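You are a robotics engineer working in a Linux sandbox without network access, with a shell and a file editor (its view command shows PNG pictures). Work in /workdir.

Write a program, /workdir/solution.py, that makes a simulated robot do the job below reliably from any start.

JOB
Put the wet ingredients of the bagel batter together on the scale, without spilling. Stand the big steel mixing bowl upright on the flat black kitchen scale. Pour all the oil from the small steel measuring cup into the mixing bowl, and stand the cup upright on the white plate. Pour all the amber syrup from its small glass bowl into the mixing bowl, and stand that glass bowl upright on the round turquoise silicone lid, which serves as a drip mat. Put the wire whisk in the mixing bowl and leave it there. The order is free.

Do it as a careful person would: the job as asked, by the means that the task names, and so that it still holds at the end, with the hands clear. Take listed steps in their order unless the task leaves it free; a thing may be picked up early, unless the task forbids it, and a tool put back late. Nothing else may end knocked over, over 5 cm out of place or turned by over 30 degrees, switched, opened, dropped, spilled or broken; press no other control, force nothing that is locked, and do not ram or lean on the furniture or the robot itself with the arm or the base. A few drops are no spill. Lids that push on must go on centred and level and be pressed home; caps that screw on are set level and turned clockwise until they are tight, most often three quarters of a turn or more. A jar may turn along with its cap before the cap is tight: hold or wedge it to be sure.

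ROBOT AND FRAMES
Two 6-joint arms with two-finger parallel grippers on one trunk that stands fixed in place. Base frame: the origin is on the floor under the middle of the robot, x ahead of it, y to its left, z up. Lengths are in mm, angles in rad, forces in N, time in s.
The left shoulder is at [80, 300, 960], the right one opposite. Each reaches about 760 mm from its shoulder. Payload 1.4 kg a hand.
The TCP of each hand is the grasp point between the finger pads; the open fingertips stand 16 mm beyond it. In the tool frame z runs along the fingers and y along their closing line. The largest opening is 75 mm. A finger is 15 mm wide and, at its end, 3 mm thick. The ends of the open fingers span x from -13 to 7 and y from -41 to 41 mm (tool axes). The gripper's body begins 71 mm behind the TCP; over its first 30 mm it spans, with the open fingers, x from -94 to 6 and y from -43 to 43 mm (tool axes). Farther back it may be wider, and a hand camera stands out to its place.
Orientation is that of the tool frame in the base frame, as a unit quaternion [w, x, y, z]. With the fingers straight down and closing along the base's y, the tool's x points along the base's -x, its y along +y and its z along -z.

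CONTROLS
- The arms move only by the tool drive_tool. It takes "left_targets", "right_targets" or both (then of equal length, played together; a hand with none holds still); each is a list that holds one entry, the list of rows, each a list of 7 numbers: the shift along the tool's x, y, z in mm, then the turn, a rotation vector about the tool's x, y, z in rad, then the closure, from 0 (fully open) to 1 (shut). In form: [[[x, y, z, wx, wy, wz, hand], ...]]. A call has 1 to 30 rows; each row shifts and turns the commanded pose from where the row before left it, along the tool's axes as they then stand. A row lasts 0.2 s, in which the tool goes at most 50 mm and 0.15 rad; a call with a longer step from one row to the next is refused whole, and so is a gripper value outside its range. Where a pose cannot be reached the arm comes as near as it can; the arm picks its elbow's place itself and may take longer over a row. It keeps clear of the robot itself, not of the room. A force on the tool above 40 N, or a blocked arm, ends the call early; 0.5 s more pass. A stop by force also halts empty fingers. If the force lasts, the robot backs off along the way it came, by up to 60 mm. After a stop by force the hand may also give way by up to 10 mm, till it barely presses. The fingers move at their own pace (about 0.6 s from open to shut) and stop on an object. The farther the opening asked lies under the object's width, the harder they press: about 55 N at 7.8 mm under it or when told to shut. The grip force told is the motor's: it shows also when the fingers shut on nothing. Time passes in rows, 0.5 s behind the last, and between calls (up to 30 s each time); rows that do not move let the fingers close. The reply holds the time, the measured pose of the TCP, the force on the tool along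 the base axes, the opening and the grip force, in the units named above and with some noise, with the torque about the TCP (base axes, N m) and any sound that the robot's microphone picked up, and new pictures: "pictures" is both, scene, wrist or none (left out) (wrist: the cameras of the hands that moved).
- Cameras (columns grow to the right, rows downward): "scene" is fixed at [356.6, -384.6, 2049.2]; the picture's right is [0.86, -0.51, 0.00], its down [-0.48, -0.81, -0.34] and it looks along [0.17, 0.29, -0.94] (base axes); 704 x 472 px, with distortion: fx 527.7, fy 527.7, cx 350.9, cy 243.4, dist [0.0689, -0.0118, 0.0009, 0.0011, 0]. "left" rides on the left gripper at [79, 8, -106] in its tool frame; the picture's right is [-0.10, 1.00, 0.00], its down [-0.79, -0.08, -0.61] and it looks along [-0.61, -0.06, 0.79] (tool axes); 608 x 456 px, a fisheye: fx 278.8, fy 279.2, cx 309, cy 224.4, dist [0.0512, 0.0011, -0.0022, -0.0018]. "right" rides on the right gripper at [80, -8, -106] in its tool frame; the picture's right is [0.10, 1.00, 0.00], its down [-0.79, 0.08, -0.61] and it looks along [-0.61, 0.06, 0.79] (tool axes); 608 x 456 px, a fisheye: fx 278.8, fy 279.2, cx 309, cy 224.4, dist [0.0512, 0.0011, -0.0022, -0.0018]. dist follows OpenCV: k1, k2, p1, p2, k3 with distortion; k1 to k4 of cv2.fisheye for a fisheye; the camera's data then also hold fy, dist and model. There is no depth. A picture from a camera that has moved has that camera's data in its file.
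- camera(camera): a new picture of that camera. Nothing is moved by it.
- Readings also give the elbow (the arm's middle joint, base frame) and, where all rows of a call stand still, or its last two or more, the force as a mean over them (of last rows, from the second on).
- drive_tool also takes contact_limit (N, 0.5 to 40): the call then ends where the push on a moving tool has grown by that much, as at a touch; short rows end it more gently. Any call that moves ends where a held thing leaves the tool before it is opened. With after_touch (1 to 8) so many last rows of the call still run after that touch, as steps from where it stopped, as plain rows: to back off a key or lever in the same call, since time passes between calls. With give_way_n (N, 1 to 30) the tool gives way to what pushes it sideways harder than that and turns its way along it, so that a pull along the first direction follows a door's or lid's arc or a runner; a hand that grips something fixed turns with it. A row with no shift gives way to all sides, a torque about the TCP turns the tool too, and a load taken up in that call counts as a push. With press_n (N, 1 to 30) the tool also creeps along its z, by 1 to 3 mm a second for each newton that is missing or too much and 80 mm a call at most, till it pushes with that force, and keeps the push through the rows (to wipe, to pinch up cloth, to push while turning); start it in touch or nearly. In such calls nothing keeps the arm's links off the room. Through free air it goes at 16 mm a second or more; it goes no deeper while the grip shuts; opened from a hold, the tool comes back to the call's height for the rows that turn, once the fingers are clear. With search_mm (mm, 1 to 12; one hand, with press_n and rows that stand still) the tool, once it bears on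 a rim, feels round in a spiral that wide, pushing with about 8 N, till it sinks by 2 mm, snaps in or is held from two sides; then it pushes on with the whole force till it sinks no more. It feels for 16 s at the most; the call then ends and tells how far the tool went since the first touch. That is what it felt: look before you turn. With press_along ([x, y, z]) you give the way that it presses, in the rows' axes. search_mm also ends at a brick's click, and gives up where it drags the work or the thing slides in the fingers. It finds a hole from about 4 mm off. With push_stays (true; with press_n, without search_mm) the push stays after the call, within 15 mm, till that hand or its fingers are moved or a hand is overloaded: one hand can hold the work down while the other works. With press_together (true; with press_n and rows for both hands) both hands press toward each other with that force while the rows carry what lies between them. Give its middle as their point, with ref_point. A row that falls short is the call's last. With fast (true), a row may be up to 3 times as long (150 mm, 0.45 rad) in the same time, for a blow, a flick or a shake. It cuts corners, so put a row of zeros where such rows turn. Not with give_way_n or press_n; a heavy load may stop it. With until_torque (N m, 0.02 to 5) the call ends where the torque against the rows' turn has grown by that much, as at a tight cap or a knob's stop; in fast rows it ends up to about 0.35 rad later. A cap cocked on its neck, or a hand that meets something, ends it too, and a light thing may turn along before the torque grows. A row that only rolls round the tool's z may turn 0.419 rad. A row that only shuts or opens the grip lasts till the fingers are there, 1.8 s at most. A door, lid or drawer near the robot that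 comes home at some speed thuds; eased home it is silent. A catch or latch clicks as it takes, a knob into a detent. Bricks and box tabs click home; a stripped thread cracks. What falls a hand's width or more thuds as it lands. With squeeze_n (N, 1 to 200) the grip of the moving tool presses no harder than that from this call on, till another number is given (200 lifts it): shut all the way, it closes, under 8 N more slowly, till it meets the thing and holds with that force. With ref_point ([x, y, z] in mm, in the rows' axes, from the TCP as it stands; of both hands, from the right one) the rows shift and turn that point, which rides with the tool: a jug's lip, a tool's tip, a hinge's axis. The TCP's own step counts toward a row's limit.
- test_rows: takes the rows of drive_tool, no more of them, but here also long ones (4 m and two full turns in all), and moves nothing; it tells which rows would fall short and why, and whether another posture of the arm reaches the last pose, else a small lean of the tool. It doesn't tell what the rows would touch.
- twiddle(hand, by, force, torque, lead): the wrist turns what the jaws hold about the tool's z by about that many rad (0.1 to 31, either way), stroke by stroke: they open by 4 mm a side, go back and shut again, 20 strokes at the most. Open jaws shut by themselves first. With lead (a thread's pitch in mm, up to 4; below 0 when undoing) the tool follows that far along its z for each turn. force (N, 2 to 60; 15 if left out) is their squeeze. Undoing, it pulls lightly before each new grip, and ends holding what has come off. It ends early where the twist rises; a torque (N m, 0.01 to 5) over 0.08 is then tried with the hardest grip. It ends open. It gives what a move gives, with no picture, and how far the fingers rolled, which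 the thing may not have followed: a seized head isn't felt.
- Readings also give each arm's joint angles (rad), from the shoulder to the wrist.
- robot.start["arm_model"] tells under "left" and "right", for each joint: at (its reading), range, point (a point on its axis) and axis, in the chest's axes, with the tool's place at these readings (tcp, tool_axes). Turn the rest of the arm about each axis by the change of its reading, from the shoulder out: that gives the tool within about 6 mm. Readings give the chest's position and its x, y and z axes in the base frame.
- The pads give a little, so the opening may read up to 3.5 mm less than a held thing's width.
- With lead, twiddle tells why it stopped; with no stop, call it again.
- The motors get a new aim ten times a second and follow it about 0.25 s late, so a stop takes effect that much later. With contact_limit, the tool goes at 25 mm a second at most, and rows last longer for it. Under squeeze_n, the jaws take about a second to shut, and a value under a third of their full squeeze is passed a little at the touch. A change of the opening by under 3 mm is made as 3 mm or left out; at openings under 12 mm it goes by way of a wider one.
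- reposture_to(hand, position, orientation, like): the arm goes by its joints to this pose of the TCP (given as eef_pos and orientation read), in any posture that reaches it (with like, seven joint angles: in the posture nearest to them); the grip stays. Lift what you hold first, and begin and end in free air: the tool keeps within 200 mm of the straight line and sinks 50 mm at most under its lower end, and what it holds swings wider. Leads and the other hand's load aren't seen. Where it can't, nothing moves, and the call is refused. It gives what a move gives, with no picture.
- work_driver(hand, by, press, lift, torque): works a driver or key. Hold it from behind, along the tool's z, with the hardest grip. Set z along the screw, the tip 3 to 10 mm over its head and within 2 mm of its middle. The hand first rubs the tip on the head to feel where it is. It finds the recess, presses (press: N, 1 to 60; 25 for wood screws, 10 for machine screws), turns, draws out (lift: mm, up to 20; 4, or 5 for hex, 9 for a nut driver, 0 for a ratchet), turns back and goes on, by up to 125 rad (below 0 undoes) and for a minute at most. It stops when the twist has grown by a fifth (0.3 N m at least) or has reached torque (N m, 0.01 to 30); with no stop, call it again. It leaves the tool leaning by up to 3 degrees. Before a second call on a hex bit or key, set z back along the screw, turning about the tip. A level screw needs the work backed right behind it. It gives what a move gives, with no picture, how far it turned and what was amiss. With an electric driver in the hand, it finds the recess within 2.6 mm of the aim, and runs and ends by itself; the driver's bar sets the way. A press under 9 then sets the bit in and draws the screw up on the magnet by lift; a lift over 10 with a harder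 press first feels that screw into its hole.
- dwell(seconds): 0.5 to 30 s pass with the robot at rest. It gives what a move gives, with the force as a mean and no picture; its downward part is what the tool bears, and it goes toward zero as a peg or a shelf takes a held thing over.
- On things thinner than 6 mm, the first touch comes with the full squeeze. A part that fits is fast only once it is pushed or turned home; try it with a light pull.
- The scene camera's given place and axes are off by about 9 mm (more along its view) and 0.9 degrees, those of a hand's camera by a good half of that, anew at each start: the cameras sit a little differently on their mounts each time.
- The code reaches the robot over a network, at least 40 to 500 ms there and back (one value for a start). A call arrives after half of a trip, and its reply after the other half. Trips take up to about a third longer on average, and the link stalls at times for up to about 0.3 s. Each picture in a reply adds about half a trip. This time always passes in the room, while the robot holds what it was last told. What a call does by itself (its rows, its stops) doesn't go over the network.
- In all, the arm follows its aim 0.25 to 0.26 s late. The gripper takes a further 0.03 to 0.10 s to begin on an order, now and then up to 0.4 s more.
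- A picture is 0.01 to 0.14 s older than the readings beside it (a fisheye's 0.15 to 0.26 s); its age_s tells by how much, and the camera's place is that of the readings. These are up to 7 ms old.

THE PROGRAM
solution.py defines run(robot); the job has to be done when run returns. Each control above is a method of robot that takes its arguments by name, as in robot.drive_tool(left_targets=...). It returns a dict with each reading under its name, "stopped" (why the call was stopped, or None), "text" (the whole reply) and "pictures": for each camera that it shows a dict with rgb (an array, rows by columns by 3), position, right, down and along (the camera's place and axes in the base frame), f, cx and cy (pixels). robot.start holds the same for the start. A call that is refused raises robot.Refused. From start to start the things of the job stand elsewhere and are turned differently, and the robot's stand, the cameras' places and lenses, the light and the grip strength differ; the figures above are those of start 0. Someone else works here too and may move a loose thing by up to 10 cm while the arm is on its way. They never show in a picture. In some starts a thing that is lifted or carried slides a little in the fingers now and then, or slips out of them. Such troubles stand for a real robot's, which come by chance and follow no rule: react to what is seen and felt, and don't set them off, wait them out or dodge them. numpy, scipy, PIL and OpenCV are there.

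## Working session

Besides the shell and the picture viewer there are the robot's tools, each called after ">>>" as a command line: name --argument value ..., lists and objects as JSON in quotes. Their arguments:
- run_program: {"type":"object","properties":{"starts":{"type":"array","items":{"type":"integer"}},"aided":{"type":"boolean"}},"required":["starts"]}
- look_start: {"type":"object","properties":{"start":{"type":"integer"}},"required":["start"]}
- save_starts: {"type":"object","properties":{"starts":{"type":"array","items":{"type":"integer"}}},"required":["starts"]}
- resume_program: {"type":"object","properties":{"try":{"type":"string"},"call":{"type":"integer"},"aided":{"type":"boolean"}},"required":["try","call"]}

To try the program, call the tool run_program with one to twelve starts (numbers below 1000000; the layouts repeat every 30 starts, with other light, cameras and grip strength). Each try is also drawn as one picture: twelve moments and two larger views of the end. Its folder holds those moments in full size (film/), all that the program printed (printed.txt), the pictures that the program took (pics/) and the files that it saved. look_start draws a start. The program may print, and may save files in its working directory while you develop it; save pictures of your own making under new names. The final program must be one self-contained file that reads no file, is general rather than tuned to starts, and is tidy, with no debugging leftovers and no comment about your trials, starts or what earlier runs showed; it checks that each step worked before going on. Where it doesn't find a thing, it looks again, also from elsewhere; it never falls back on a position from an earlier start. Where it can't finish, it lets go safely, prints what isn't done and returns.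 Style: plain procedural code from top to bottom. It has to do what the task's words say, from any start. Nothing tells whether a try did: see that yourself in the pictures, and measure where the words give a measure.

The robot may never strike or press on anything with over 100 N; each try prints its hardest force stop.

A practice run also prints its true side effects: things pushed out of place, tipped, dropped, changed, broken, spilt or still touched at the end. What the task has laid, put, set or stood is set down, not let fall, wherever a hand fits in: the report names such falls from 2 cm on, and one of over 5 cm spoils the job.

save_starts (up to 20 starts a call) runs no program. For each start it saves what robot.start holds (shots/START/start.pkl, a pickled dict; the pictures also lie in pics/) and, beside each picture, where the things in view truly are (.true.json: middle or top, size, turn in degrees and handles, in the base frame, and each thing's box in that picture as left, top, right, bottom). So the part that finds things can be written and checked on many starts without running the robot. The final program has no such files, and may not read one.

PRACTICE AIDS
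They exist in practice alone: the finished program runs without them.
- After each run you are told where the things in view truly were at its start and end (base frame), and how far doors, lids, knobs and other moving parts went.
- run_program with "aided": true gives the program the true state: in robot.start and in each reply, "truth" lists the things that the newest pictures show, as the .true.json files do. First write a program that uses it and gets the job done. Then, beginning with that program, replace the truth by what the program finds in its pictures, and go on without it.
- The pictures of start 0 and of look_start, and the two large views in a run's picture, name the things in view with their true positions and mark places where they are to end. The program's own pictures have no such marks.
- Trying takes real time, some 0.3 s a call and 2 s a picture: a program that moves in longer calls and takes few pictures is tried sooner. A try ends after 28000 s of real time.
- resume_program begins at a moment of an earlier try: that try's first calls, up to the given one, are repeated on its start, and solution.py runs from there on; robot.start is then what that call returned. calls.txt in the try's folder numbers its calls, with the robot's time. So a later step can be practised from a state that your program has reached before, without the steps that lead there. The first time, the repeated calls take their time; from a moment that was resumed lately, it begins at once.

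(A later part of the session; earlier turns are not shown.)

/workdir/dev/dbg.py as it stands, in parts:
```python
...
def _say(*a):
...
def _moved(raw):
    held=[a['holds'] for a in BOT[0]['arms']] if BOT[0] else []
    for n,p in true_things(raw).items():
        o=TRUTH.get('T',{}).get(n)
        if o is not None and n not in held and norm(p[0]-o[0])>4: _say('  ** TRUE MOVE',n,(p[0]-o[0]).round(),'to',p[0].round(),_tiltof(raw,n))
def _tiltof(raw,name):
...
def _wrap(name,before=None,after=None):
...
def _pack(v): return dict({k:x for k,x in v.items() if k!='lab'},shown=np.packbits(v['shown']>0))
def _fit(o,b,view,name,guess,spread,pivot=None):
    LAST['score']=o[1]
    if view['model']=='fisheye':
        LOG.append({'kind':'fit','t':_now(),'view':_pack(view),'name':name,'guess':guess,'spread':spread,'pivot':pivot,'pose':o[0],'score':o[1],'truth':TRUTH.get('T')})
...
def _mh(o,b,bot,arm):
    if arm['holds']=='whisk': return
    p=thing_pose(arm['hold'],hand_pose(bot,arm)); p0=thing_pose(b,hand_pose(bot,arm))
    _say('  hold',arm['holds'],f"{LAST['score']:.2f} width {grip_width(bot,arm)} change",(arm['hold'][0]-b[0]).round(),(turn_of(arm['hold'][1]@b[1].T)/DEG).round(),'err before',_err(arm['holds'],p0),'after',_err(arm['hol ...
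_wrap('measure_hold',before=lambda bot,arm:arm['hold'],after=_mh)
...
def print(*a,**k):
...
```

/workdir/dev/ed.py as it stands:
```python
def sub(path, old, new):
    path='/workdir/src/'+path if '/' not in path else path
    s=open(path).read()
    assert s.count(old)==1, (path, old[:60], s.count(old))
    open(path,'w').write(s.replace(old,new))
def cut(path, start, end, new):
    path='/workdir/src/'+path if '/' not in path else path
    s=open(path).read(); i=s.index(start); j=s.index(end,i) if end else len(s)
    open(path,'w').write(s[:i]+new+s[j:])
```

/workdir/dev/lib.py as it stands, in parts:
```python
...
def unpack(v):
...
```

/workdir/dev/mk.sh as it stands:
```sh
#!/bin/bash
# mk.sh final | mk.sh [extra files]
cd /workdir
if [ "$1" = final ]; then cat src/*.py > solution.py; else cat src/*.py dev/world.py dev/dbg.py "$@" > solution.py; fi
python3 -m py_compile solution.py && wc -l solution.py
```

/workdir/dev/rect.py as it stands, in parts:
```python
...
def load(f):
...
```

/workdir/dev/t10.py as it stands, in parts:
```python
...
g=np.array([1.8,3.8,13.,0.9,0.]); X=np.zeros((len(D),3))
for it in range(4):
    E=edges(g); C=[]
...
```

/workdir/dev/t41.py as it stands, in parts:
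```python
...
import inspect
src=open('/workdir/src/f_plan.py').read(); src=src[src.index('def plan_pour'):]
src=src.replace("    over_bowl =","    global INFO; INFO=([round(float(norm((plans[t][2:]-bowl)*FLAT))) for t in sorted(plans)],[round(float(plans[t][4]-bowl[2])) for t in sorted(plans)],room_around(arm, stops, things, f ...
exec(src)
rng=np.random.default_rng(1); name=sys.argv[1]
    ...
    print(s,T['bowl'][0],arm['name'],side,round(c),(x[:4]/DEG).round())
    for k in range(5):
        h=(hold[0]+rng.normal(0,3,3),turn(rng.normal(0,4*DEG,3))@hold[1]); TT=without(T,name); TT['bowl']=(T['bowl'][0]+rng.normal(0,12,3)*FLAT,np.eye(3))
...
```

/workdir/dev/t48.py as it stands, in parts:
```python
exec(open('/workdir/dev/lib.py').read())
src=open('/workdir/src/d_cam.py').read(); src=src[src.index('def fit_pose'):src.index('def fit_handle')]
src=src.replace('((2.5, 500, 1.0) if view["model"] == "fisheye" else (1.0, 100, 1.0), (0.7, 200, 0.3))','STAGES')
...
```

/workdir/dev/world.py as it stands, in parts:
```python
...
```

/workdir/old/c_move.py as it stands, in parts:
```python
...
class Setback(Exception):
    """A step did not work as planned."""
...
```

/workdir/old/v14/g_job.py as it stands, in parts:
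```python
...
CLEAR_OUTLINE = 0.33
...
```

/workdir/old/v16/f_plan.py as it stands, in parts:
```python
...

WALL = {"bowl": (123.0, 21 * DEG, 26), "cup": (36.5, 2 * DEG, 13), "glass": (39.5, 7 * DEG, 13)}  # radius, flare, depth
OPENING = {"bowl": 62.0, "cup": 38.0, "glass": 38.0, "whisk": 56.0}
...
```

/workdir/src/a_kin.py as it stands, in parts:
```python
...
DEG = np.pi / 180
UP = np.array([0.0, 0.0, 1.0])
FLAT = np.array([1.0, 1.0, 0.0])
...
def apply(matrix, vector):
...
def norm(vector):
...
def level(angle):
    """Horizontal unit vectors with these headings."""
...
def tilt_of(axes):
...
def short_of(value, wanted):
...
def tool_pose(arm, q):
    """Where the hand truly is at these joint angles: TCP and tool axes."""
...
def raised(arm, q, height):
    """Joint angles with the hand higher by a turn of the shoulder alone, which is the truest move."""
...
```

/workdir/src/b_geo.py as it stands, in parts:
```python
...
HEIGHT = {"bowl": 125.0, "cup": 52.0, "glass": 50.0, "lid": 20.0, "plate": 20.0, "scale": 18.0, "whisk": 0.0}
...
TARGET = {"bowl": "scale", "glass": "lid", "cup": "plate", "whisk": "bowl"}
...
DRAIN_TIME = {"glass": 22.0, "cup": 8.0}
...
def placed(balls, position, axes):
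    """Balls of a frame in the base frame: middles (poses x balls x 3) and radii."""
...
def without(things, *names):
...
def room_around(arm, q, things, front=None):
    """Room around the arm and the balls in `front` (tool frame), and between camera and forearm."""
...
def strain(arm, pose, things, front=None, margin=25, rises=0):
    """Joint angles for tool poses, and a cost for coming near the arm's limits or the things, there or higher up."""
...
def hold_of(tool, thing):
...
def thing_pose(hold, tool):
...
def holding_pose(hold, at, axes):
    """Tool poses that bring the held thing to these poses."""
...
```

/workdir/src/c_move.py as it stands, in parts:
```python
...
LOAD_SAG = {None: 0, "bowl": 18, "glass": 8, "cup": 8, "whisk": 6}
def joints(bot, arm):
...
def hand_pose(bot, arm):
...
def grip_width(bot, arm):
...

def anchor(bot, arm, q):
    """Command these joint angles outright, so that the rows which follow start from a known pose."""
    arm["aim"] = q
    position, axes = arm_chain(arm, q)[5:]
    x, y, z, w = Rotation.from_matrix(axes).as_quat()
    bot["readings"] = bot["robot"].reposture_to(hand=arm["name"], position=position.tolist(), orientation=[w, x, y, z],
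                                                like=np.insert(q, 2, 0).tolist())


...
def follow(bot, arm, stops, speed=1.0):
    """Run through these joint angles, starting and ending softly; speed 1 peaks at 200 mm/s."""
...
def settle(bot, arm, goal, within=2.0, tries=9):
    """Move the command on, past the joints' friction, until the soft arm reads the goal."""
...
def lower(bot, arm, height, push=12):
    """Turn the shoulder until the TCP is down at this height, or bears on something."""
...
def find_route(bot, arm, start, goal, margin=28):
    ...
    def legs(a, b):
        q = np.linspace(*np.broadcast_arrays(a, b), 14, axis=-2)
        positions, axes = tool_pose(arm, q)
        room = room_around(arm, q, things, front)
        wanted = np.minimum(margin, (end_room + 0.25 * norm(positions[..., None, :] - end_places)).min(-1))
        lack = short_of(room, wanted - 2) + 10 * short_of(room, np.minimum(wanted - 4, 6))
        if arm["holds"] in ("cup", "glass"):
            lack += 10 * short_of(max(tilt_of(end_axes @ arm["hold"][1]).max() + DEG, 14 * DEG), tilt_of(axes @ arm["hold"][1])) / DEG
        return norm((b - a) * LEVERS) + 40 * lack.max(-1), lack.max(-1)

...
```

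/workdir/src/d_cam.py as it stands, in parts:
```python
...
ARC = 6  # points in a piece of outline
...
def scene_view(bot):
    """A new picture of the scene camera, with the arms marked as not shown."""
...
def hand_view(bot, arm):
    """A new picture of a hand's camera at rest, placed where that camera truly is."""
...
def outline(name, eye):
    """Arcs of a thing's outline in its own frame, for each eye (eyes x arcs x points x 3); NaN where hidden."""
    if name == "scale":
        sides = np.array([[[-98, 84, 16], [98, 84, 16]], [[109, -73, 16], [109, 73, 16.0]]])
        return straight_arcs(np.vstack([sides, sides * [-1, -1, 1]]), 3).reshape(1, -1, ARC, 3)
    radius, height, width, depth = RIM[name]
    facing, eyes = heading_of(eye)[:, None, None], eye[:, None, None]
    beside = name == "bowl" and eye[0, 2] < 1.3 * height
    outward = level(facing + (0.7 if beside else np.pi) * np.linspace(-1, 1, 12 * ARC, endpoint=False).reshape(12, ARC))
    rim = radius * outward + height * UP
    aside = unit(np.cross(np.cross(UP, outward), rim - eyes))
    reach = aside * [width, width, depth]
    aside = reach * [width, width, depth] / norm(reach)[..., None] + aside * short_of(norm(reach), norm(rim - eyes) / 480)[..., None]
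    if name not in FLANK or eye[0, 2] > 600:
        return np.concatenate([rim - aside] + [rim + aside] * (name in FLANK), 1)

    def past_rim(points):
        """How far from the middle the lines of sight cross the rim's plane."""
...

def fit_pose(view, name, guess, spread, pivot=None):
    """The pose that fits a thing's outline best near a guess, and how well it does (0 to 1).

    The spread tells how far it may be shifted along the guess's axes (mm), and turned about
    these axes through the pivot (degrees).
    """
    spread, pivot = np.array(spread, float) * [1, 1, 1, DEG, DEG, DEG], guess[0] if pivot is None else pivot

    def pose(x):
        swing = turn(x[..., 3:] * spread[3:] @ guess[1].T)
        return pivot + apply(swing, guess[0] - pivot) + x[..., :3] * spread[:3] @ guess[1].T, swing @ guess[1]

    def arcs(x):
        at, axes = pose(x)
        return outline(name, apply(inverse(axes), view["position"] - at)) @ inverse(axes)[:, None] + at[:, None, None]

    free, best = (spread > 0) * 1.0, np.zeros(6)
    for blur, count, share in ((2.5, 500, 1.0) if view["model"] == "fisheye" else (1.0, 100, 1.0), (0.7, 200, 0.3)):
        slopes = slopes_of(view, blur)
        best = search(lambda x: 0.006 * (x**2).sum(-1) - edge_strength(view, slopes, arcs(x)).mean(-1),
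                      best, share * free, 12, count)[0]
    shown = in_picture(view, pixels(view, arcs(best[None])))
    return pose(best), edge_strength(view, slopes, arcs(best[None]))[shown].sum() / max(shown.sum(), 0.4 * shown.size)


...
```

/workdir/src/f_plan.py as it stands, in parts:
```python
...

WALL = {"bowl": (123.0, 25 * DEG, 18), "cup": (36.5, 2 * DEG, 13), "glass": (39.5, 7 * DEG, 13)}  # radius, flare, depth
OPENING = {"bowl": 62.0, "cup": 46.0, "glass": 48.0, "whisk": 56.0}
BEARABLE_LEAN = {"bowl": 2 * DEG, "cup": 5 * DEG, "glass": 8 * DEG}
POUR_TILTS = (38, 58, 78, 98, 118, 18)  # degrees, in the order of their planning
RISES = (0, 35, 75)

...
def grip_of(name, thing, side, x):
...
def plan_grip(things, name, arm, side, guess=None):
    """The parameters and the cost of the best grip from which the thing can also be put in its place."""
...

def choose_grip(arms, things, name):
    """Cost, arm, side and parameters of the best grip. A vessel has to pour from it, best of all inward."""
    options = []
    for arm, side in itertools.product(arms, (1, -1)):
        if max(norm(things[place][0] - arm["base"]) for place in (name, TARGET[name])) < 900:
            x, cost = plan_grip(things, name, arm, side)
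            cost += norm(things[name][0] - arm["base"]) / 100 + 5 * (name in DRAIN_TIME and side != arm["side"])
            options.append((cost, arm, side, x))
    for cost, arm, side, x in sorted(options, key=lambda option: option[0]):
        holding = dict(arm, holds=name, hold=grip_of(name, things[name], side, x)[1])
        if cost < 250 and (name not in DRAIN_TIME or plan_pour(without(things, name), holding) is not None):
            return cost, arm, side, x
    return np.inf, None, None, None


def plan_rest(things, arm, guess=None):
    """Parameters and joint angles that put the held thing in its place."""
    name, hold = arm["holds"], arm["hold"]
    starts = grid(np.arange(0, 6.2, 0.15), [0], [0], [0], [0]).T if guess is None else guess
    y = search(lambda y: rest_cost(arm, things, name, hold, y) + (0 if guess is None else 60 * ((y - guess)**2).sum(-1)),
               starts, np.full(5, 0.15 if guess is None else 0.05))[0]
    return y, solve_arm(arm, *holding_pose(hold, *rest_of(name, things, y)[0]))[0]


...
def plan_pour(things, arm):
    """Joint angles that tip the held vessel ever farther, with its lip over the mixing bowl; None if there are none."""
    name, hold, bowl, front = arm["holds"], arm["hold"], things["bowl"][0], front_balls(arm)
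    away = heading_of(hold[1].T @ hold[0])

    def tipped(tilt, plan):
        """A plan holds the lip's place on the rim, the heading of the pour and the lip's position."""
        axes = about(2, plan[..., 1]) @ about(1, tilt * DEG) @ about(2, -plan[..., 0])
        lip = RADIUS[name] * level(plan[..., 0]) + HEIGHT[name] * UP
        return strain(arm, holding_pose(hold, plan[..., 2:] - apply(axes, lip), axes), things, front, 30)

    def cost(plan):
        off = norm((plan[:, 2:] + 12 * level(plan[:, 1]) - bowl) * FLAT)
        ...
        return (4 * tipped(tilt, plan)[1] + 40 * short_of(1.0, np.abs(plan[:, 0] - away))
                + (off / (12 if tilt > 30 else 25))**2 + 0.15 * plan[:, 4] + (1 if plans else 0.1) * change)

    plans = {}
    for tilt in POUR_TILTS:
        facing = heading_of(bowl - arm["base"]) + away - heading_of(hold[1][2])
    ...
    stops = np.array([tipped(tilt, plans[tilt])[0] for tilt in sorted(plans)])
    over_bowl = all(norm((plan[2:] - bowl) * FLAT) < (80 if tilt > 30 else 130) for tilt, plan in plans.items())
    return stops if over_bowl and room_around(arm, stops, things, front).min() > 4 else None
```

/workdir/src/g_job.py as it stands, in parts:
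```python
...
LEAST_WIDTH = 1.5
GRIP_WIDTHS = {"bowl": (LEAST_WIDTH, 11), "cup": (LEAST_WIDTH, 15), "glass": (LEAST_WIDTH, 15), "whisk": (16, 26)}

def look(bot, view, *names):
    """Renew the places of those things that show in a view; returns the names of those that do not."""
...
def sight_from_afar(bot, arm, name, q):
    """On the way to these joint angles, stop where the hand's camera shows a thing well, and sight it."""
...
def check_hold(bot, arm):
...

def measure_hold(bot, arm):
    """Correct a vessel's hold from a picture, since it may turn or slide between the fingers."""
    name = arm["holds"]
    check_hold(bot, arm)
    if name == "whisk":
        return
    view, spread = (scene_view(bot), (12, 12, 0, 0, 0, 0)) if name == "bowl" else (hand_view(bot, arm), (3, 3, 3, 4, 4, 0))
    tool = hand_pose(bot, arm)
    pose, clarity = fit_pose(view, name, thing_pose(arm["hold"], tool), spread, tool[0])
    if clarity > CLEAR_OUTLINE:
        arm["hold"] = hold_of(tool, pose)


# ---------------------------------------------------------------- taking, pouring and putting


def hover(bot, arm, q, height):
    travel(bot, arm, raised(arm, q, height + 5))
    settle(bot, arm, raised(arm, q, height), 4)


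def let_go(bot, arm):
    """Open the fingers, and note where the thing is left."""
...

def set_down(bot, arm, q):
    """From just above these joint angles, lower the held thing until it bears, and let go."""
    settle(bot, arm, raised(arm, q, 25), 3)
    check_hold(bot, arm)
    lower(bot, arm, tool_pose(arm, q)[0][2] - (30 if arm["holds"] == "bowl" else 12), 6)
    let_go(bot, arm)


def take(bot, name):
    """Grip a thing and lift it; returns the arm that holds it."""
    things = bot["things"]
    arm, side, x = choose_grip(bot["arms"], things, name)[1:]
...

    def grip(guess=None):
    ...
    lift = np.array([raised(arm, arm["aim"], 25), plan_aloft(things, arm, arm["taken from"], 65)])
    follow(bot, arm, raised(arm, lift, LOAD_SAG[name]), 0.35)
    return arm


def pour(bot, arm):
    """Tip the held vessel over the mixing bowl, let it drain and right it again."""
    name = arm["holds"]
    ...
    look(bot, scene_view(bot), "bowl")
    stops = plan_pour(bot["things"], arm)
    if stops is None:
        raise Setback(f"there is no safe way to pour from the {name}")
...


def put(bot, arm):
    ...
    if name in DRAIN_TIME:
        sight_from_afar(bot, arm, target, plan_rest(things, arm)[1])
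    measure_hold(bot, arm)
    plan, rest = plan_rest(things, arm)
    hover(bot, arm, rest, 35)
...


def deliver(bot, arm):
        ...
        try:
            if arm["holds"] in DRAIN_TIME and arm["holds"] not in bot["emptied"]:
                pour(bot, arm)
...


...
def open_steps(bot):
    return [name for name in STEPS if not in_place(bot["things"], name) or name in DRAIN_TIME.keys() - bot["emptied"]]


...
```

```bash
cd /workdir && python3 - <<'EOF'
exec(open('dev/ed.py').read())
sub('d_cam.py',"""    beside = name == "bowl" and eye[0, 2] < 1.3 * height
    outward = level(facing + (0.7 if beside else np.pi) * np.linspace(-1, 1, 12 * ARC, endpoint=False).reshape(12, ARC))
""","""    beside = name != "glass" and eye[0, 2] < 1.3 * height
    sweep = np.arccos(min(radius / norm(eye[0, :2]), 0.9)) if beside else np.pi
    outward = level(facing + sweep * np.linspace(-1, 1, 12 * ARC, endpoint=False).reshape(12, ARC))
""")
sub('d_cam.py',"def fit_pose(view, name, guess, spread, pivot=None):","def fit_pose(view, name, guess, spread, pivot=None, samples=500):")
sub('d_cam.py',"""((2.5, 500, 1.0) if view["model"] == "fisheye" else (1.0, 100, 1.0), (0.7, 200, 0.3))""","""((2.5, samples, 1.0) if view["model"] == "fisheye" else (1.0, 100, 1.0), (0.7, 200, 0.3))""")
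sub('dev/dbg.py',"def _fit(o,b,view,name,guess,spread,pivot=None):","def _fit(o,b,view,name,guess,spread,pivot=None,samples=0):")
EOF
cat > dev/t49.py <<'EOF'
exec(open('/workdir/dev/lib.py').read())
import re
name=sys.argv[1]; V=[eval(a) for a in sys.argv[2:]]; R=[]
for d in sorted(glob.glob('/workdir/runs/02[123]_start*')):
    L=pickle.load(open(d+'/log.pkl','rb'))
    tl=[int(m) for m in re.findall(r"hold "+name+r".*'tilt': (\d+)",open(d+'/dbg.txt').read())]
    F=[e for e in L if e['kind']=='fit' and e['name']==name and e['spread'][0]==3]
    if len(tl)!=len(F): continue
    for e,tt in zip(F,tl):
        v=unpack(e['view']); T=e['truth'][name]; row=[]; txt=''
        mid=lambda p:p[0]+p[1][:,2]*HEIGHT[name]/2
        for f,c in [(e['pose'],e['score'])]+[fit_pose(v,name,e['guess'],s[:6],e['pivot'],s[6]) for s in V]:
            err=mid(f)-(T[0]+UP*HEIGHT[name]/2); row+=[c,norm(err),abs(tilt_of(f[1])/DEG-tt)]
            txt+=f" | {c:.2f} {err.round()} {tilt_of(f[1])/DEG:3.0f}"
        R.append(row)
        if np.ptp(row[2::3])>3: print(d[-11:],round(e['t']),'true tilt',tt,txt,flush=True)
R=np.array(R); np.set_printoptions(precision=2); print(name,len(R),'mean',R.mean(0),'\nmax',R.max(0),'\nmin',R.min(0))
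EOF
python3 dev/t49.py cup "(3,3,3,4,4,0,500)" "(4,4,5,8,8,0,2000)" > dev/o1.txt & python3 dev/t49.py glass "(4,4,5,8,8,0,2000)" > dev/o2.txt; wait; cat dev/o1.txt dev/o2.txt
```

```text
Traceback (most recent call last):
  File "/workdir/dev/t49.py", line 5, in <module>
    L=pickle.load(open(d+'/log.pkl','rb'))
                  ~~~~^^^^^^^^^^^^^^^^^^^
FileNotFoundError: [Errno 2] No such file or directory: '/workdir/runs/021_start10/log.pkl'
Traceback (most recent call last):
  File "/workdir/dev/t49.py", line 5, in <module>
    L=pickle.load(open(d+'/log.pkl','rb'))
                  ~~~~^^^^^^^^^^^^^^^^^^^
FileNotFoundError: [Errno 2] No such file or directory: '/workdir/runs/021_start10/log.pkl'
```

```bash
cd /workdir && sed -i "s#'/workdir/runs/02\[123\]_start\*'#'/workdir/runs/023_start*')+glob.glob('/workdir/runs/016_start*'#" dev/t49.py
python3 dev/t49.py cup "(3,3,3,4,4,0,500)" "(4,4,5,8,8,0,2000)" > dev/o1.txt & python3 dev/t49.py glass "(4,4,5,8,8,0,2000)" > dev/o2.txt; wait; cat dev/o1.txt dev/o2.txt
```

```text
/016_start1 480 true tilt 9  | 0.46 [ 8.  4. -9.]   3 | 0.51 [ 8.  4. -8.]   4 | 0.49 [14.  5. -8.]   8
/023_start1 428 true tilt 4  | 0.43 [ 7. -3.  1.]   2 | 0.49 [ 4. -1. -1.]  10 | 0.49 [ 3. -1.  1.]   7
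023_start10 623 true tilt 18  | 0.50 [4. 2. 0.]  23 | 0.54 [4. 2. 2.]  19 | 0.44 [6. 5. 3.]  17
/023_start9 431 true tilt 9  | 0.55 [11. -2. -4.]  12 | 0.53 [ 9.  1. -4.]  12 | 0.57 [15. -3. -4.]   9
/023_start9 441 true tilt 9  | 0.44 [ 11.   4. -11.]   4 | 0.49 [ 11.   8. -10.]   6 | 0.49 [14.  2. -8.]  10
cup 44 mean [0.5  8.97 2.32 0.54 9.23 1.89 0.54 9.77 1.7 ] 
max [ 0.59 16.95  8.95  0.62 19.94  8.15  0.6  21.98  8.12] 
min [0.42 2.33 0.06 0.44 2.83 0.06 0.44 1.67 0.  ]
016_start10 159 true tilt 5  | 0.41 [ 2. -3.  5.]   4 | 0.50 [ 7. -1.  6.]  16
016_start24 433 true tilt 6  | 0.36 [12. -0.  7.]   5 | 0.36 [13. -2. 13.]  17
/023_start1 214 true tilt 16  | 0.39 [-5. -1.  8.]   3 | 0.50 [2. 1. 5.]  14
023_start10 327 true tilt 3  | 0.47 [4. 3. 2.]   7 | 0.48 [7. 2. 0.]  10
023_start11 130 true tilt 3  | 0.37 [ 2. -1. -1.]   2 | 0.46 [ 8. -1. -5.]   8
023_start24 215 true tilt 2  | 0.53 [-0. -3.  8.]   6 | 0.47 [-4.  1.  3.]  15
/023_start5 139 true tilt 1  | 0.48 [6. 3. 1.]   5 | 0.50 [9. 4. 4.]   9
glass 46 mean [0.45 8.47 2.09 0.47 8.56 2.45] 
max [ 0.56 16.23 12.64  0.56 18.77 12.72] 
min [0.12 1.15 0.   0.15 2.51 0.06]
```

```bash
cd /workdir && python3 - <<'EOF'
exec(open('dev/ed.py').read())
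sub('f_plan.py','"bowl": (123.0, 25 * DEG, 18)','"bowl": (123.0, 21 * DEG, 26)')
sub('f_plan.py','''        return strain(arm, holding_pose(hold, plan[..., 2:] - apply(axes, lip), axes), things, front, 30)
''','''        pose = holding_pose(hold, plan[..., 2:] - apply(axes, lip), axes)
        q, cost = strain(arm, pose, things, front, 30)
        return q, cost + 0.3 * short_of(placed(front, *pose)[0][..., 2].min(-1), bowl[2] + HEIGHT["bowl"] + 22)
''')
sub('c_move.py','''        q = np.linspace(*np.broadcast_arrays(a, b), 14, axis=-2)''','''        q = np.linspace(*np.broadcast_arrays(a, b), 18, axis=-2)''')
sub('c_move.py','''        if arm["holds"] in ("cup", "glass"):
            lack += 10 * short_of(max(tilt_of(end_axes @ arm["hold"][1]).max() + DEG, 14 * DEG), tilt_of(axes @ arm["hold"][1])) / DEG
''','''        if is_full(bot, arm["holds"]):
            lack += 5 * short_of(max(tilt_of(end_axes @ arm["hold"][1]).max(), 19 * DEG), tilt_of(axes @ arm["hold"][1])) / DEG
''')
sub('c_move.py','''def anchor(bot''','''def is_full(bot, name):
    return name in DRAIN_TIME and name not in bot["emptied"]


def anchor(bot''')
sub('g_job.py','''            if arm["holds"] in DRAIN_TIME and arm["holds"] not in bot["emptied"]:''','''            if is_full(bot, arm["holds"]):''')
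sub('g_job.py','''or name in DRAIN_TIME.keys() - bot["emptied"]]''','''or is_full(bot, name)]''')
sub('g_job.py','''GRIP_WIDTHS = {"bowl": (LEAST_WIDTH, 11),''','''HOLD_SPREAD = {"bowl": (5, 5, 10, 9, 9, 0), "cup": (4, 4, 5, 7, 7, 0), "glass": (3, 3, 4, 5, 5, 0)}
GRIP_WIDTHS = {"bowl": (LEAST_WIDTH, 22),''')
cut('g_job.py','def measure_hold','# ---------------------------------------------------------------- taking','''def measure_hold(bot, arm):
    """Correct a vessel's hold from pictures, since it may turn or slide between the fingers."""
    name = arm["holds"]
    check_hold(bot, arm)
    if name == "whisk":
        return
    view, tool = hand_view(bot, arm), hand_pose(bot, arm)
    pose, clarity = fit_pose(view, name, thing_pose(arm["hold"], tool), HOLD_SPREAD[name], tool[0], 2500)
    if name == "bowl":
        pose, clarity = fit_pose(scene_view(bot), name, pose, (12, 12, 0, 0, 0, 0))
    if clarity > CLEAR_OUTLINE:
        arm["hold"] = hold_of(tool, pose)


def grip_depth(arm):
    """How far the fingertips reach down the wall of the held vessel."""
    at, axes = arm["hold"]
    return HEIGHT[arm["holds"]] - ([0, 0, 16] - at) @ axes[:, 2]


''')
cut('g_job.py','def set_down','def take','''def set_down(bot, arm, q):
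    """From just above these joint angles, lower the held thing, give its weight over and let go."""
    settle(bot, arm, raised(arm, q, 25), 3)
    check_hold(bot, arm)
    lower(bot, arm, tool_pose(arm, q)[0][2], 6)
    follow(bot, arm, raised(arm, joints(bot, arm), -16), 0.25)
    let_go(bot, arm)


''')
sub('g_job.py','''    follow(bot, arm, raised(arm, lift, LOAD_SAG[name]), 0.35)
    return arm
''','''    follow(bot, arm, raised(arm, lift, LOAD_SAG[name]), 0.35)
    measure_hold(bot, arm)
    if name in WALL and grip_depth(arm) < 0.3 * WALL[name][2]:
        raise Setback(f"the {name} hangs by its very rim")
    return arm
''')
sub('g_job.py','''    name = arm["holds"]
    measure_hold(bot, arm)
    look(bot, scene_view(bot), "bowl")''','''    name = arm["holds"]
    look(bot, scene_view(bot), "bowl")''')
sub('g_job.py','''        sight_from_afar(bot, arm, target, plan_rest(things, arm)[1])
    measure_hold(bot, arm)
''','''        sight_from_afar(bot, arm, target, plan_rest(things, arm)[1])
        measure_hold(bot, arm)
''')
sub('dev/dbg.py','''width {grip_width(bot,arm)} change"''','''w {grip_width(bot,arm)} d {grip_depth(arm):.0f} change"''')
EOF
python3 dev/t41.py cup 1 10 26 20 > dev/o1.txt & python3 dev/t41.py glass 1 10 9 20 > dev/o2.txt; wait; cat dev/o1.txt dev/o2.txt
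```

```text
1 [ 628. -160.  928.] right -1 43 [-48.  26.  17.   2.]
    ok   [13, 11, 13, 12, 12, 12] [193, 183, 185, 186, 184, 186] [48. 34. 30. 30. 30. 31.] [41. 31. 33. 34. 26.  3.] 1.8s
    ok   [12, 12, 13, 12, 12, 19] [193, 183, 183, 184, 187, 187] [48. 34. 30. 30. 30. 31.] [29. 35. 42. 33. 10.  2.] 1.9s
    ok   [10, 12, 12, 13, 11, 13] [193, 183, 189, 189, 188, 204] [49. 37. 35. 30. 30. 43.] [62. 50. 38. 29. 11.  3.] 1.8s
    ok   [12, 11, 12, 12, 11, 13] [193, 183, 180, 180, 179, 177] [49. 36. 30. 30. 30. 30.] [19. 34. 49. 42. 19.  5.] 2.0s
    ok   [11, 11, 12, 13, 12, 13] [193, 183, 187, 188, 188, 201] [49. 35. 32. 30. 30. 40.] [40. 28. 29. 30. 21.  9.] 1.8s
10 [ 628. -160.  928.] left -1 11 [-94.  35.   2.   5.]
    ok   [89, 52, 29, 20, 15, 11] [193, 183, 174, 168, 162, 174] [30. 45. 30. 30. 30. 30.] [ 2. 10. 18. 25. 26. 19.] 2.0s
    FAIL [145, 65, 34, 18, 11, 13] [199, 182, 183, 183, 183, 204] [29. 49. 30. 30. 30. 30.] [ 2.  2. 15. 23. 23. 24.] 1.9s
    FAIL [170, 81, 47, 25, 15, 15] [195, 182, 184, 187, 185, 207] [30. 44. 30. 30. 30. 30.] [ 2.  2. 11. 13. 14. 17.] 2.0s
    ok   [77, 35, 21, 15, 14, 12] [193, 183, 177, 169, 168, 182] [32. 34. 30. 30. 30. 30.] [10. 10. 21. 29. 33. 12.] 2.0s
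    FAIL [133, 54, 29, 15, 10, 14] [200, 182, 189, 191, 200, 226] [29. 41. 30. 30. 30. 30.] [ 2. 10. 27. 36. 27. 22.] 1.7s
26 [ 628. -160.  928.] left -1 12 [-79.  34.   6.   4.]
    ok   [127, 62, 35, 20, 13, 12] [201, 183, 180, 175, 180, 195] [30. 47. 30. 30. 30. 30.] [ 2.  5. 16. 24. 27. 17.] 1.9s
    ok   [86, 41, 27, 18, 13, 13] [193, 183, 182, 177, 176, 189] [30. 33. 30. 30. 30. 30.] [ 2. 10. 24. 36. 34. 15.] 2.0s
    ok   [77, 35, 21, 14, 11, 14] [193, 183, 177, 171, 173, 186] [30. 35. 30. 30. 30. 30.] [10. 10. 19. 23. 27. 10.] 2.1s
    ok   [104, 54, 29, 17, 12, 10] [196, 183, 177, 173, 179, 196] [30. 49. 30. 30. 30. 30.] [ 2. 10. 15. 16. 18. 11.] 2.0s
    ok   [93, 44, 25, 15, 10, 11] [193, 183, 181, 177, 173, 189] [30. 42. 30. 30. 30. 30.] [ 2. 10. 25. 34. 30. 14.] 2.0s
20 [628. 140. 928.] left -1 10 [-63.  38.   2.   5.]
    ok   [54, 16, 13, 12, 12, 10] [193, 183, 172, 165, 158, 179] [38. 47. 31. 30. 30. 30.] [10. 10. 34. 33. 25. 10.] 2.2s
    ok   [32, 15, 13, 12, 12, 14] [193, 183, 171, 161, 150, 179] [42. 55. 54. 47. 37. 30.] [10. 10. 30. 23. 15.  2.] 2.4s
    ok   [41, 11, 11, 12, 12, 11] [193, 183, 172, 162, 155, 187] [43. 57. 61. 57. 30. 30.] [10. 10. 37. 35. 17.  5.] 2.6s
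    ok   [31, 11, 12, 12, 11, 14] [193, 183, 173, 162, 156, 193] [44. 57. 49. 41. 30. 30.] [10. 10. 39. 34. 14.  2.] 2.2s
    ok   [18, 12, 12, 12, 11, 13] [193, 183, 172, 161, 153, 176] [47. 53. 44. 35. 30. 30.] [10. 10. 30. 21. 18.  2.] 2.5s
1 [ 625.4 -115.1  928. ] right 1 39 [64. 29. 27. 18.]
    ok   [10, 11, 11, 11, 12, 10] [186, 171, 161, 149, 145, 156] [49. 54. 60. 66. 54. 30.] [21. 16. 17. 27. 22. 10.] 2.2s
    ok   [12, 12, 12, 12, 12, 14] [186, 171, 159, 149, 143, 155] [48. 53. 59. 65. 52. 30.] [20. 12. 14. 25. 21. 10.] 2.1s
    ok   [12, 11, 11, 11, 12, 11] [186, 171, 159, 147, 144, 144] [48. 54. 59. 64. 63. 34.] [34. 14. 10. 11. 15. 16.] 1.8s
    ok   [13, 11, 12, 12, 12, 16] [185, 170, 159, 149, 142, 164] [47. 53. 59. 65. 49. 30.] [10. 11. 28. 34. 26.  2.] 1.9s
    ok   [12, 11, 11, 11, 12, 15] [186, 171, 160, 150, 144, 157] [47. 54. 60. 66. 56. 30.] [23. 15. 12. 22. 17. 10.] 2.2s
10 [ 627. -115.  928.] right 1 40 [56. 29. 29. 16.]
    ok   [9, 10, 11, 12, 12, 15] [186, 171, 161, 150, 145, 165] [49. 54. 60. 66. 43. 30.] [17. 12. 15. 27. 21.  9.] 2.5s
    ok   [21, 12, 12, 11, 11, 15] [186, 171, 160, 148, 142, 158] [45. 52. 59. 62. 56. 30.] [10. 10. 28. 27. 26.  8.] 1.8s
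    ok   [21, 12, 11, 12, 13, 12] [186, 171, 160, 149, 143, 160] [47. 52. 59. 65. 55. 30.] [10. 10. 37. 33. 27.  9.] 1.8s
    ok   [12, 11, 12, 12, 11, 12] [186, 171, 160, 149, 145, 154] [47. 54. 60. 65. 56. 30.] [35. 30. 32. 36. 27. 10.] 1.8s
    ok   [15, 12, 12, 12, 14, 12] [186, 171, 160, 149, 143, 142] [47. 53. 59. 61. 58. 30.] [10. 10. 25. 26. 25. 10.] 1.9s
9 [623.7  55.  928. ] right 1 56 [60. 29. 39. 19.]
    ok   [39, 16, 13, 12, 12, 13] [186, 171, 160, 150, 145, 165] [42. 37. 33. 30. 30. 30.] [10. 10. 33. 33. 24. 10.] 1.8s
    ok   [37, 14, 13, 12, 11, 12] [186, 171, 160, 150, 144, 173] [42. 42. 42. 41. 30. 30.] [10. 10. 34. 39. 23.  9.] 1.7s
    ok   [13, 12, 12, 12, 12, 15] [186, 171, 160, 149, 142, 157] [47. 52. 59. 65. 51. 30.] [10. 10. 19. 33. 25.  4.] 1.8s
    ok   [26, 15, 13, 12, 12, 14] [186, 171, 160, 149, 144, 158] [43. 44. 44. 43. 44. 30.] [10. 10. 24. 35. 28. 10.] 2.4s
    ok   [31, 14, 12, 12, 12, 12] [186, 171, 161, 151, 144, 170] [42. 52. 50. 47. 31. 30.] [10. 10. 31. 31. 25. 10.] 2.6s
20 [625.2 146.6 928. ] right 1 13 [75. 35. 18.  3.]
    FAIL [137, 64, 34, 22, 14, 16] [194, 171, 167, 164, 164, 180] [30. 48. 30. 30. 30. 30.] [ 2.  2. 16. 26. 29. 23.] 1.8s
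    ok   [92, 41, 26, 18, 13, 12] [186, 171, 168, 162, 158, 174] [30. 38. 30. 30. 30. 30.] [ 2. 10. 28. 42. 31. 19.] 2.2s
    ok   [100, 49, 32, 20, 14, 11] [185, 171, 170, 167, 161, 170] [30. 33. 30. 30. 30. 30.] [ 2. 10. 22. 32. 37. 23.] 2.2s
    ok   [91, 46, 31, 20, 15, 13] [186, 171, 171, 167, 161, 165] [30. 31. 30. 30. 30. 30.] [ 2. 10. 19. 26. 31. 24.] 2.2s
    ok   [97, 42, 29, 19, 14, 13] [186, 171, 171, 167, 162, 180] [31. 33. 30. 30. 30. 30.] [ 2. 10. 28. 40. 29. 19.] 1.7s
```

```bash
cd /workdir && python3 - <<'EOF'
exec(open('dev/ed.py').read())
sub('f_plan.py','''POUR_TILTS = (38, 58, 78, 98, 118, 18)  # degrees, in the order of their planning
''','''POUR_TILTS = {"cup": (33, 54, 76, 97, 118, 18), "glass": (42, 61, 80, 99, 118, 18)}  # degrees; nothing flows before the first
POUR_RADIUS = 90.0
''')
cut('f_plan.py','def choose_grip','def plan_rest','''def choose_grip(arms, things, name):
    """Cost, arm, side and parameters of the best grip. A vessel has to pour from it, best of all inward."""
    options = [(250, None, None, None)]
    for arm, side in itertools.product(arms, (1, -1)):
        if max(norm(things[place][0] - arm["base"]) for place in (name, TARGET[name])) < 900:
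            x, cost = plan_grip(things, name, arm, side)
            if name in POUR_TILTS and cost < options[0][0]:
                off = plan_pour(without(things, name), dict(arm, holds=name, hold=grip_of(name, things[name], side, x)[1]))[1]
                cost += 5 * (side != arm["side"]) + short_of(45, off) + 50 * short_of(POUR_RADIUS - 5, off)
            options.append((cost + norm(things[name][0] - arm["base"]) / 100, arm, side, x))
    return min(options, key=lambda option: option[0])


''')
sub('f_plan.py','''    """Joint angles that tip the held vessel ever farther, with its lip over the mixing bowl; None if there are none."""''',
'''    """Joint angles that tip the held vessel ever farther, and how far its lip strays from the mixing bowl's middle."""''')
sub('f_plan.py','''                + (off / (12 if tilt > 30 else 25))**2''','''                + (off / (12 if tilt > 30 else 40))**2''')
sub('f_plan.py',"    for tilt in POUR_TILTS:","    for tilt in POUR_TILTS[name]:")
cut('f_plan.py','    over_bowl =',None,'''    off = max(norm((plan[2:] - bowl) * FLAT) for tilt, plan in plans.items() if tilt > 30)
    return stops, off if room_around(arm, stops, things, front).min() > 4 else np.inf
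''')
sub('g_job.py','''    stops = plan_pour(bot["things"], arm)
    if stops is None:''','''    stops, off = plan_pour(bot["things"], arm)
    if off > POUR_RADIUS:''')
s=open('dev/t41.py').read().replace('"    over_bowl ="','"    off = max("').replace('\\n    over_bowl ="','\\n    off = max("').replace("o is not None","o[1]<POUR_RADIUS").replace("range(5)","range(4)")
open('dev/t41.py','w').write(s)
open('dev/dbg.py','a').write('''_wrap('plan_pour',after=lambda o,b,things,arm:arm is not None and any(arm is a for a in BOT[0]['arms']) and _say('  pour plan off',round(o[1])))
''')
EOF
python3 dev/t41.py cup 1 10 26 24 7 > dev/o1.txt & python3 dev/t41.py glass 6 13 9 20 > dev/o2.txt; wait; cat dev/o1.txt dev/o2.txt
```

```text
1 [ 628. -160.  928.] right -1 43 [-48.  26.  17.   2.]
    ok   [11, 11, 11, 12, 13, 12] [193, 186, 186, 188, 186, 197] [49. 38. 32. 31. 30. 35.] [38. 30. 28. 35. 28. 10.] 1.8s
    ok   [13, 11, 12, 12, 11, 14] [193, 186, 184, 187, 186, 190] [48. 39. 31. 30. 30. 30.] [29. 33. 43. 36. 10.  2.] 1.9s
    ok   [10, 10, 11, 12, 12, 13] [193, 186, 196, 199, 195, 205] [49. 43. 44. 39. 33. 47.] [53. 39. 25. 30. 16.  4.] 1.7s
    ok   [13, 12, 13, 13, 14, 13] [193, 186, 180, 182, 181, 175] [48. 40. 30. 30. 30. 30.] [20. 29. 47. 39. 19.  2.] 2.0s
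10 [ 628. -160.  928.] left -1 30 [-94.  35.   2.   5.]
    ok   [91, 56, 28, 18, 12, 12] [193, 186, 178, 173, 169, 185] [30. 46. 30. 30. 30. 30.] [ 4. 10. 26. 37. 30. 16.] 2.8s
    ok   [108, 63, 33, 23, 17, 15] [200, 186, 176, 170, 163, 175] [30. 40. 30. 30. 30. 30.] [10.  9. 17. 25. 27. 19.] 2.4s
    ok   [150, 82, 41, 26, 16, 17] [201, 185, 179, 180, 180, 202] [30. 41. 30. 30. 30. 30.] [ 2.  2. 16. 28. 27. 23.] 1.9s
    FAIL [171, 98, 55, 34, 19, 16] [195, 182, 180, 186, 185, 208] [30. 34. 30. 30. 30. 30.] [ 4.  2. 15. 21. 16. 17.] 1.9s
26 [ 628. -160.  928.] left -1 29 [-79.  34.   6.   4.]
    ok   [75, 41, 24, 16, 12, 12] [193, 186, 182, 174, 172, 184] [33. 38. 30. 30. 30. 30.] [10. 10. 21. 30. 32. 13.] 2.0s
    ok   [129, 62, 31, 16, 10, 11] [200, 186, 191, 194, 202, 226] [30. 53. 30. 30. 30. 30.] [ 2.  2. 22. 35. 27. 18.] 1.7s
    ok   [129, 74, 40, 24, 17, 16] [201, 186, 180, 177, 181, 198] [30. 40. 30. 30. 30. 30.] [ 2.  2. 15. 24. 26. 16.] 1.9s
    ok   [91, 52, 30, 20, 12, 12] [193, 186, 183, 177, 175, 190] [30. 45. 30. 30. 30. 30.] [ 6. 10. 25. 38. 33. 17.] 1.9s
24 [628. -60. 928.] left -1 10 [-72.  39.   2.   4.]
    ok   [46, 17, 12, 12, 10, 10] [192, 186, 175, 166, 167, 190] [42. 44. 32. 30. 30. 30.] [10. 10. 39. 41. 26. 10.] 1.8s
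    ok   [80, 34, 18, 14, 10, 13] [193, 185, 177, 172, 177, 197] [33. 52. 30. 30. 30. 30.] [10. 10. 41. 39. 24. 11.] 2.3s
    ok   [73, 27, 14, 12, 11, 13] [193, 185, 177, 174, 167, 186] [34. 50. 30. 30. 30. 30.] [10. 10. 44. 46. 23. 10.] 2.6s
    ok   [139, 68, 33, 23, 15, 13] [199, 186, 178, 178, 173, 188] [30. 41. 30. 30. 30. 30.] [ 8.  2. 22. 43. 34. 22.] 2.1s
7 [628. -60. 928.] left -1 10 [-70.  38.   1.   4.]
    ok   [87, 42, 22, 15, 11, 11] [193, 186, 179, 176, 174, 189] [30. 52. 30. 30. 30. 30.] [ 7. 10. 40. 46. 24. 15.] 1.8s
    ok   [98, 49, 26, 15, 12, 13] [193, 186, 185, 184, 179, 201] [30. 49. 30. 30. 30. 30.] [ 3. 10. 36. 45. 23. 17.] 1.8s
    ok   [85, 34, 19, 12, 9, 7] [193, 186, 190, 189, 187, 214] [33. 35. 30. 30. 30. 30.] [10. 10. 37. 45. 25. 15.] 1.8s
    ok   [65, 22, 16, 13, 12, 12] [193, 185, 182, 177, 171, 186] [38. 37. 30. 30. 31. 30.] [10. 10. 43. 46. 23. 15.] 1.8s
6 [624.7  99.2 928. ] right 1 9 [82. 35. 11. -2.]
    ok   [67, 17, 13, 12, 10, 13] [186, 167, 158, 150, 153, 183] [35. 35. 30. 30. 30. 30.] [10. 10. 34. 44. 24. 10.] 1.7s
    ok   [66, 21, 17, 14, 13, 11] [186, 168, 163, 156, 151, 169] [35. 30. 30. 30. 30. 30.] [10. 10. 28. 42. 36. 17.] 1.7s
    ok   [44, 17, 14, 13, 12, 14] [185, 167, 156, 146, 144, 167] [39. 33. 30. 30. 30. 30.] [10. 10. 25. 36. 32. 12.] 1.7s
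    ok   [87, 30, 21, 15, 13, 10] [185, 168, 166, 160, 156, 173] [30. 30. 30. 30. 30. 30.] [ 8. 10. 27. 41. 34. 13.] 1.6s
13 [623.5  55.5 928. ] right 1 8 [88. 35.  5. -4.]
    ok   [46, 14, 13, 12, 12, 14] [185, 168, 157, 145, 144, 181] [38. 50. 45. 39. 30. 30.] [10. 10. 35. 33. 23. 10.] 1.7s
    ok   [49, 11, 11, 11, 11, 13] [185, 167, 156, 145, 151, 188] [41. 49. 43. 37. 30. 30.] [10. 10. 36. 38. 17.  5.] 1.9s
    ok   [84, 26, 18, 14, 12, 8] [186, 168, 165, 161, 153, 165] [31. 32. 30. 30. 30. 30.] [ 7. 10. 30. 42. 33. 16.] 1.7s
    ok   [75, 19, 15, 15, 14, 9] [186, 168, 164, 160, 154, 164] [35. 30. 30. 30. 30. 30.] [ 3. 10. 36. 44. 29. 16.] 1.8s
9 [623.7  55.  928. ] right 1 56 [60. 29. 39. 19.]
    ok   [19, 13, 12, 12, 12, 17] [185, 168, 156, 145, 142, 168] [46. 53. 59. 63. 37. 30.] [10. 10. 23. 37. 21.  2.] 2.2s
    ok   [65, 25, 18, 14, 13, 11] [186, 168, 165, 158, 150, 154] [33. 31. 30. 30. 30. 30.] [10. 10. 23. 35. 35. 20.] 1.7s
    ok   [41, 11, 11, 11, 12, 12] [186, 168, 157, 146, 144, 163] [42. 39. 38. 36. 34. 30.] [10. 10. 34. 35. 23. 10.] 1.7s
    ok   [37, 10, 11, 11, 11, 15] [186, 168, 157, 147, 144, 173] [43. 46. 47. 46. 30. 30.] [10. 10. 32. 37. 21.  9.] 1.8s
20 [625.2 146.6 928. ] right 1 13 [75. 35. 18.  3.]
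    ok   [68, 27, 20, 15, 12, 11] [186, 167, 161, 153, 152, 168] [33. 30. 30. 30. 30. 30.] [10. 10. 19. 27. 30. 10.] 1.8s
    ok   [83, 35, 25, 17, 15, 12] [186, 167, 160, 155, 148, 162] [30. 31. 30. 30. 30. 30.] [ 9. 10. 20. 25. 29. 15.] 1.6s
    ok   [86, 29, 20, 15, 12, 12] [186, 168, 165, 159, 158, 174] [31. 31. 30. 30. 30. 30.] [ 3. 10. 26. 40. 31. 16.] 1.6s
    ok   [138, 59, 35, 22, 14, 15] [194, 168, 161, 160, 161, 179] [30. 50. 30. 30. 30. 30.] [ 2. 10. 23. 28. 31. 21.] 1.6s
```

```bash
cd /workdir && dev/mk.sh && grep -n "POUR_RADIUS\|is_full" src/*.py | head -20
```

```text
1448 solution.py
src/c_move.py:25:def is_full(bot, name):
src/c_move.py:125:        if is_full(bot, arm["holds"]):
src/f_plan.py:9:POUR_RADIUS = 90.0
src/f_plan.py:104:                cost += 5 * (side != arm["side"]) + short_of(45, off) + 50 * short_of(POUR_RADIUS - 5, off)
src/g_job.py:205:    if off > POUR_RADIUS:
src/g_job.py:240:            if is_full(bot, arm["holds"]):
src/g_job.py:287:    return [name for name in STEPS if not in_place(bot["things"], name) or is_full(bot, name)]
```

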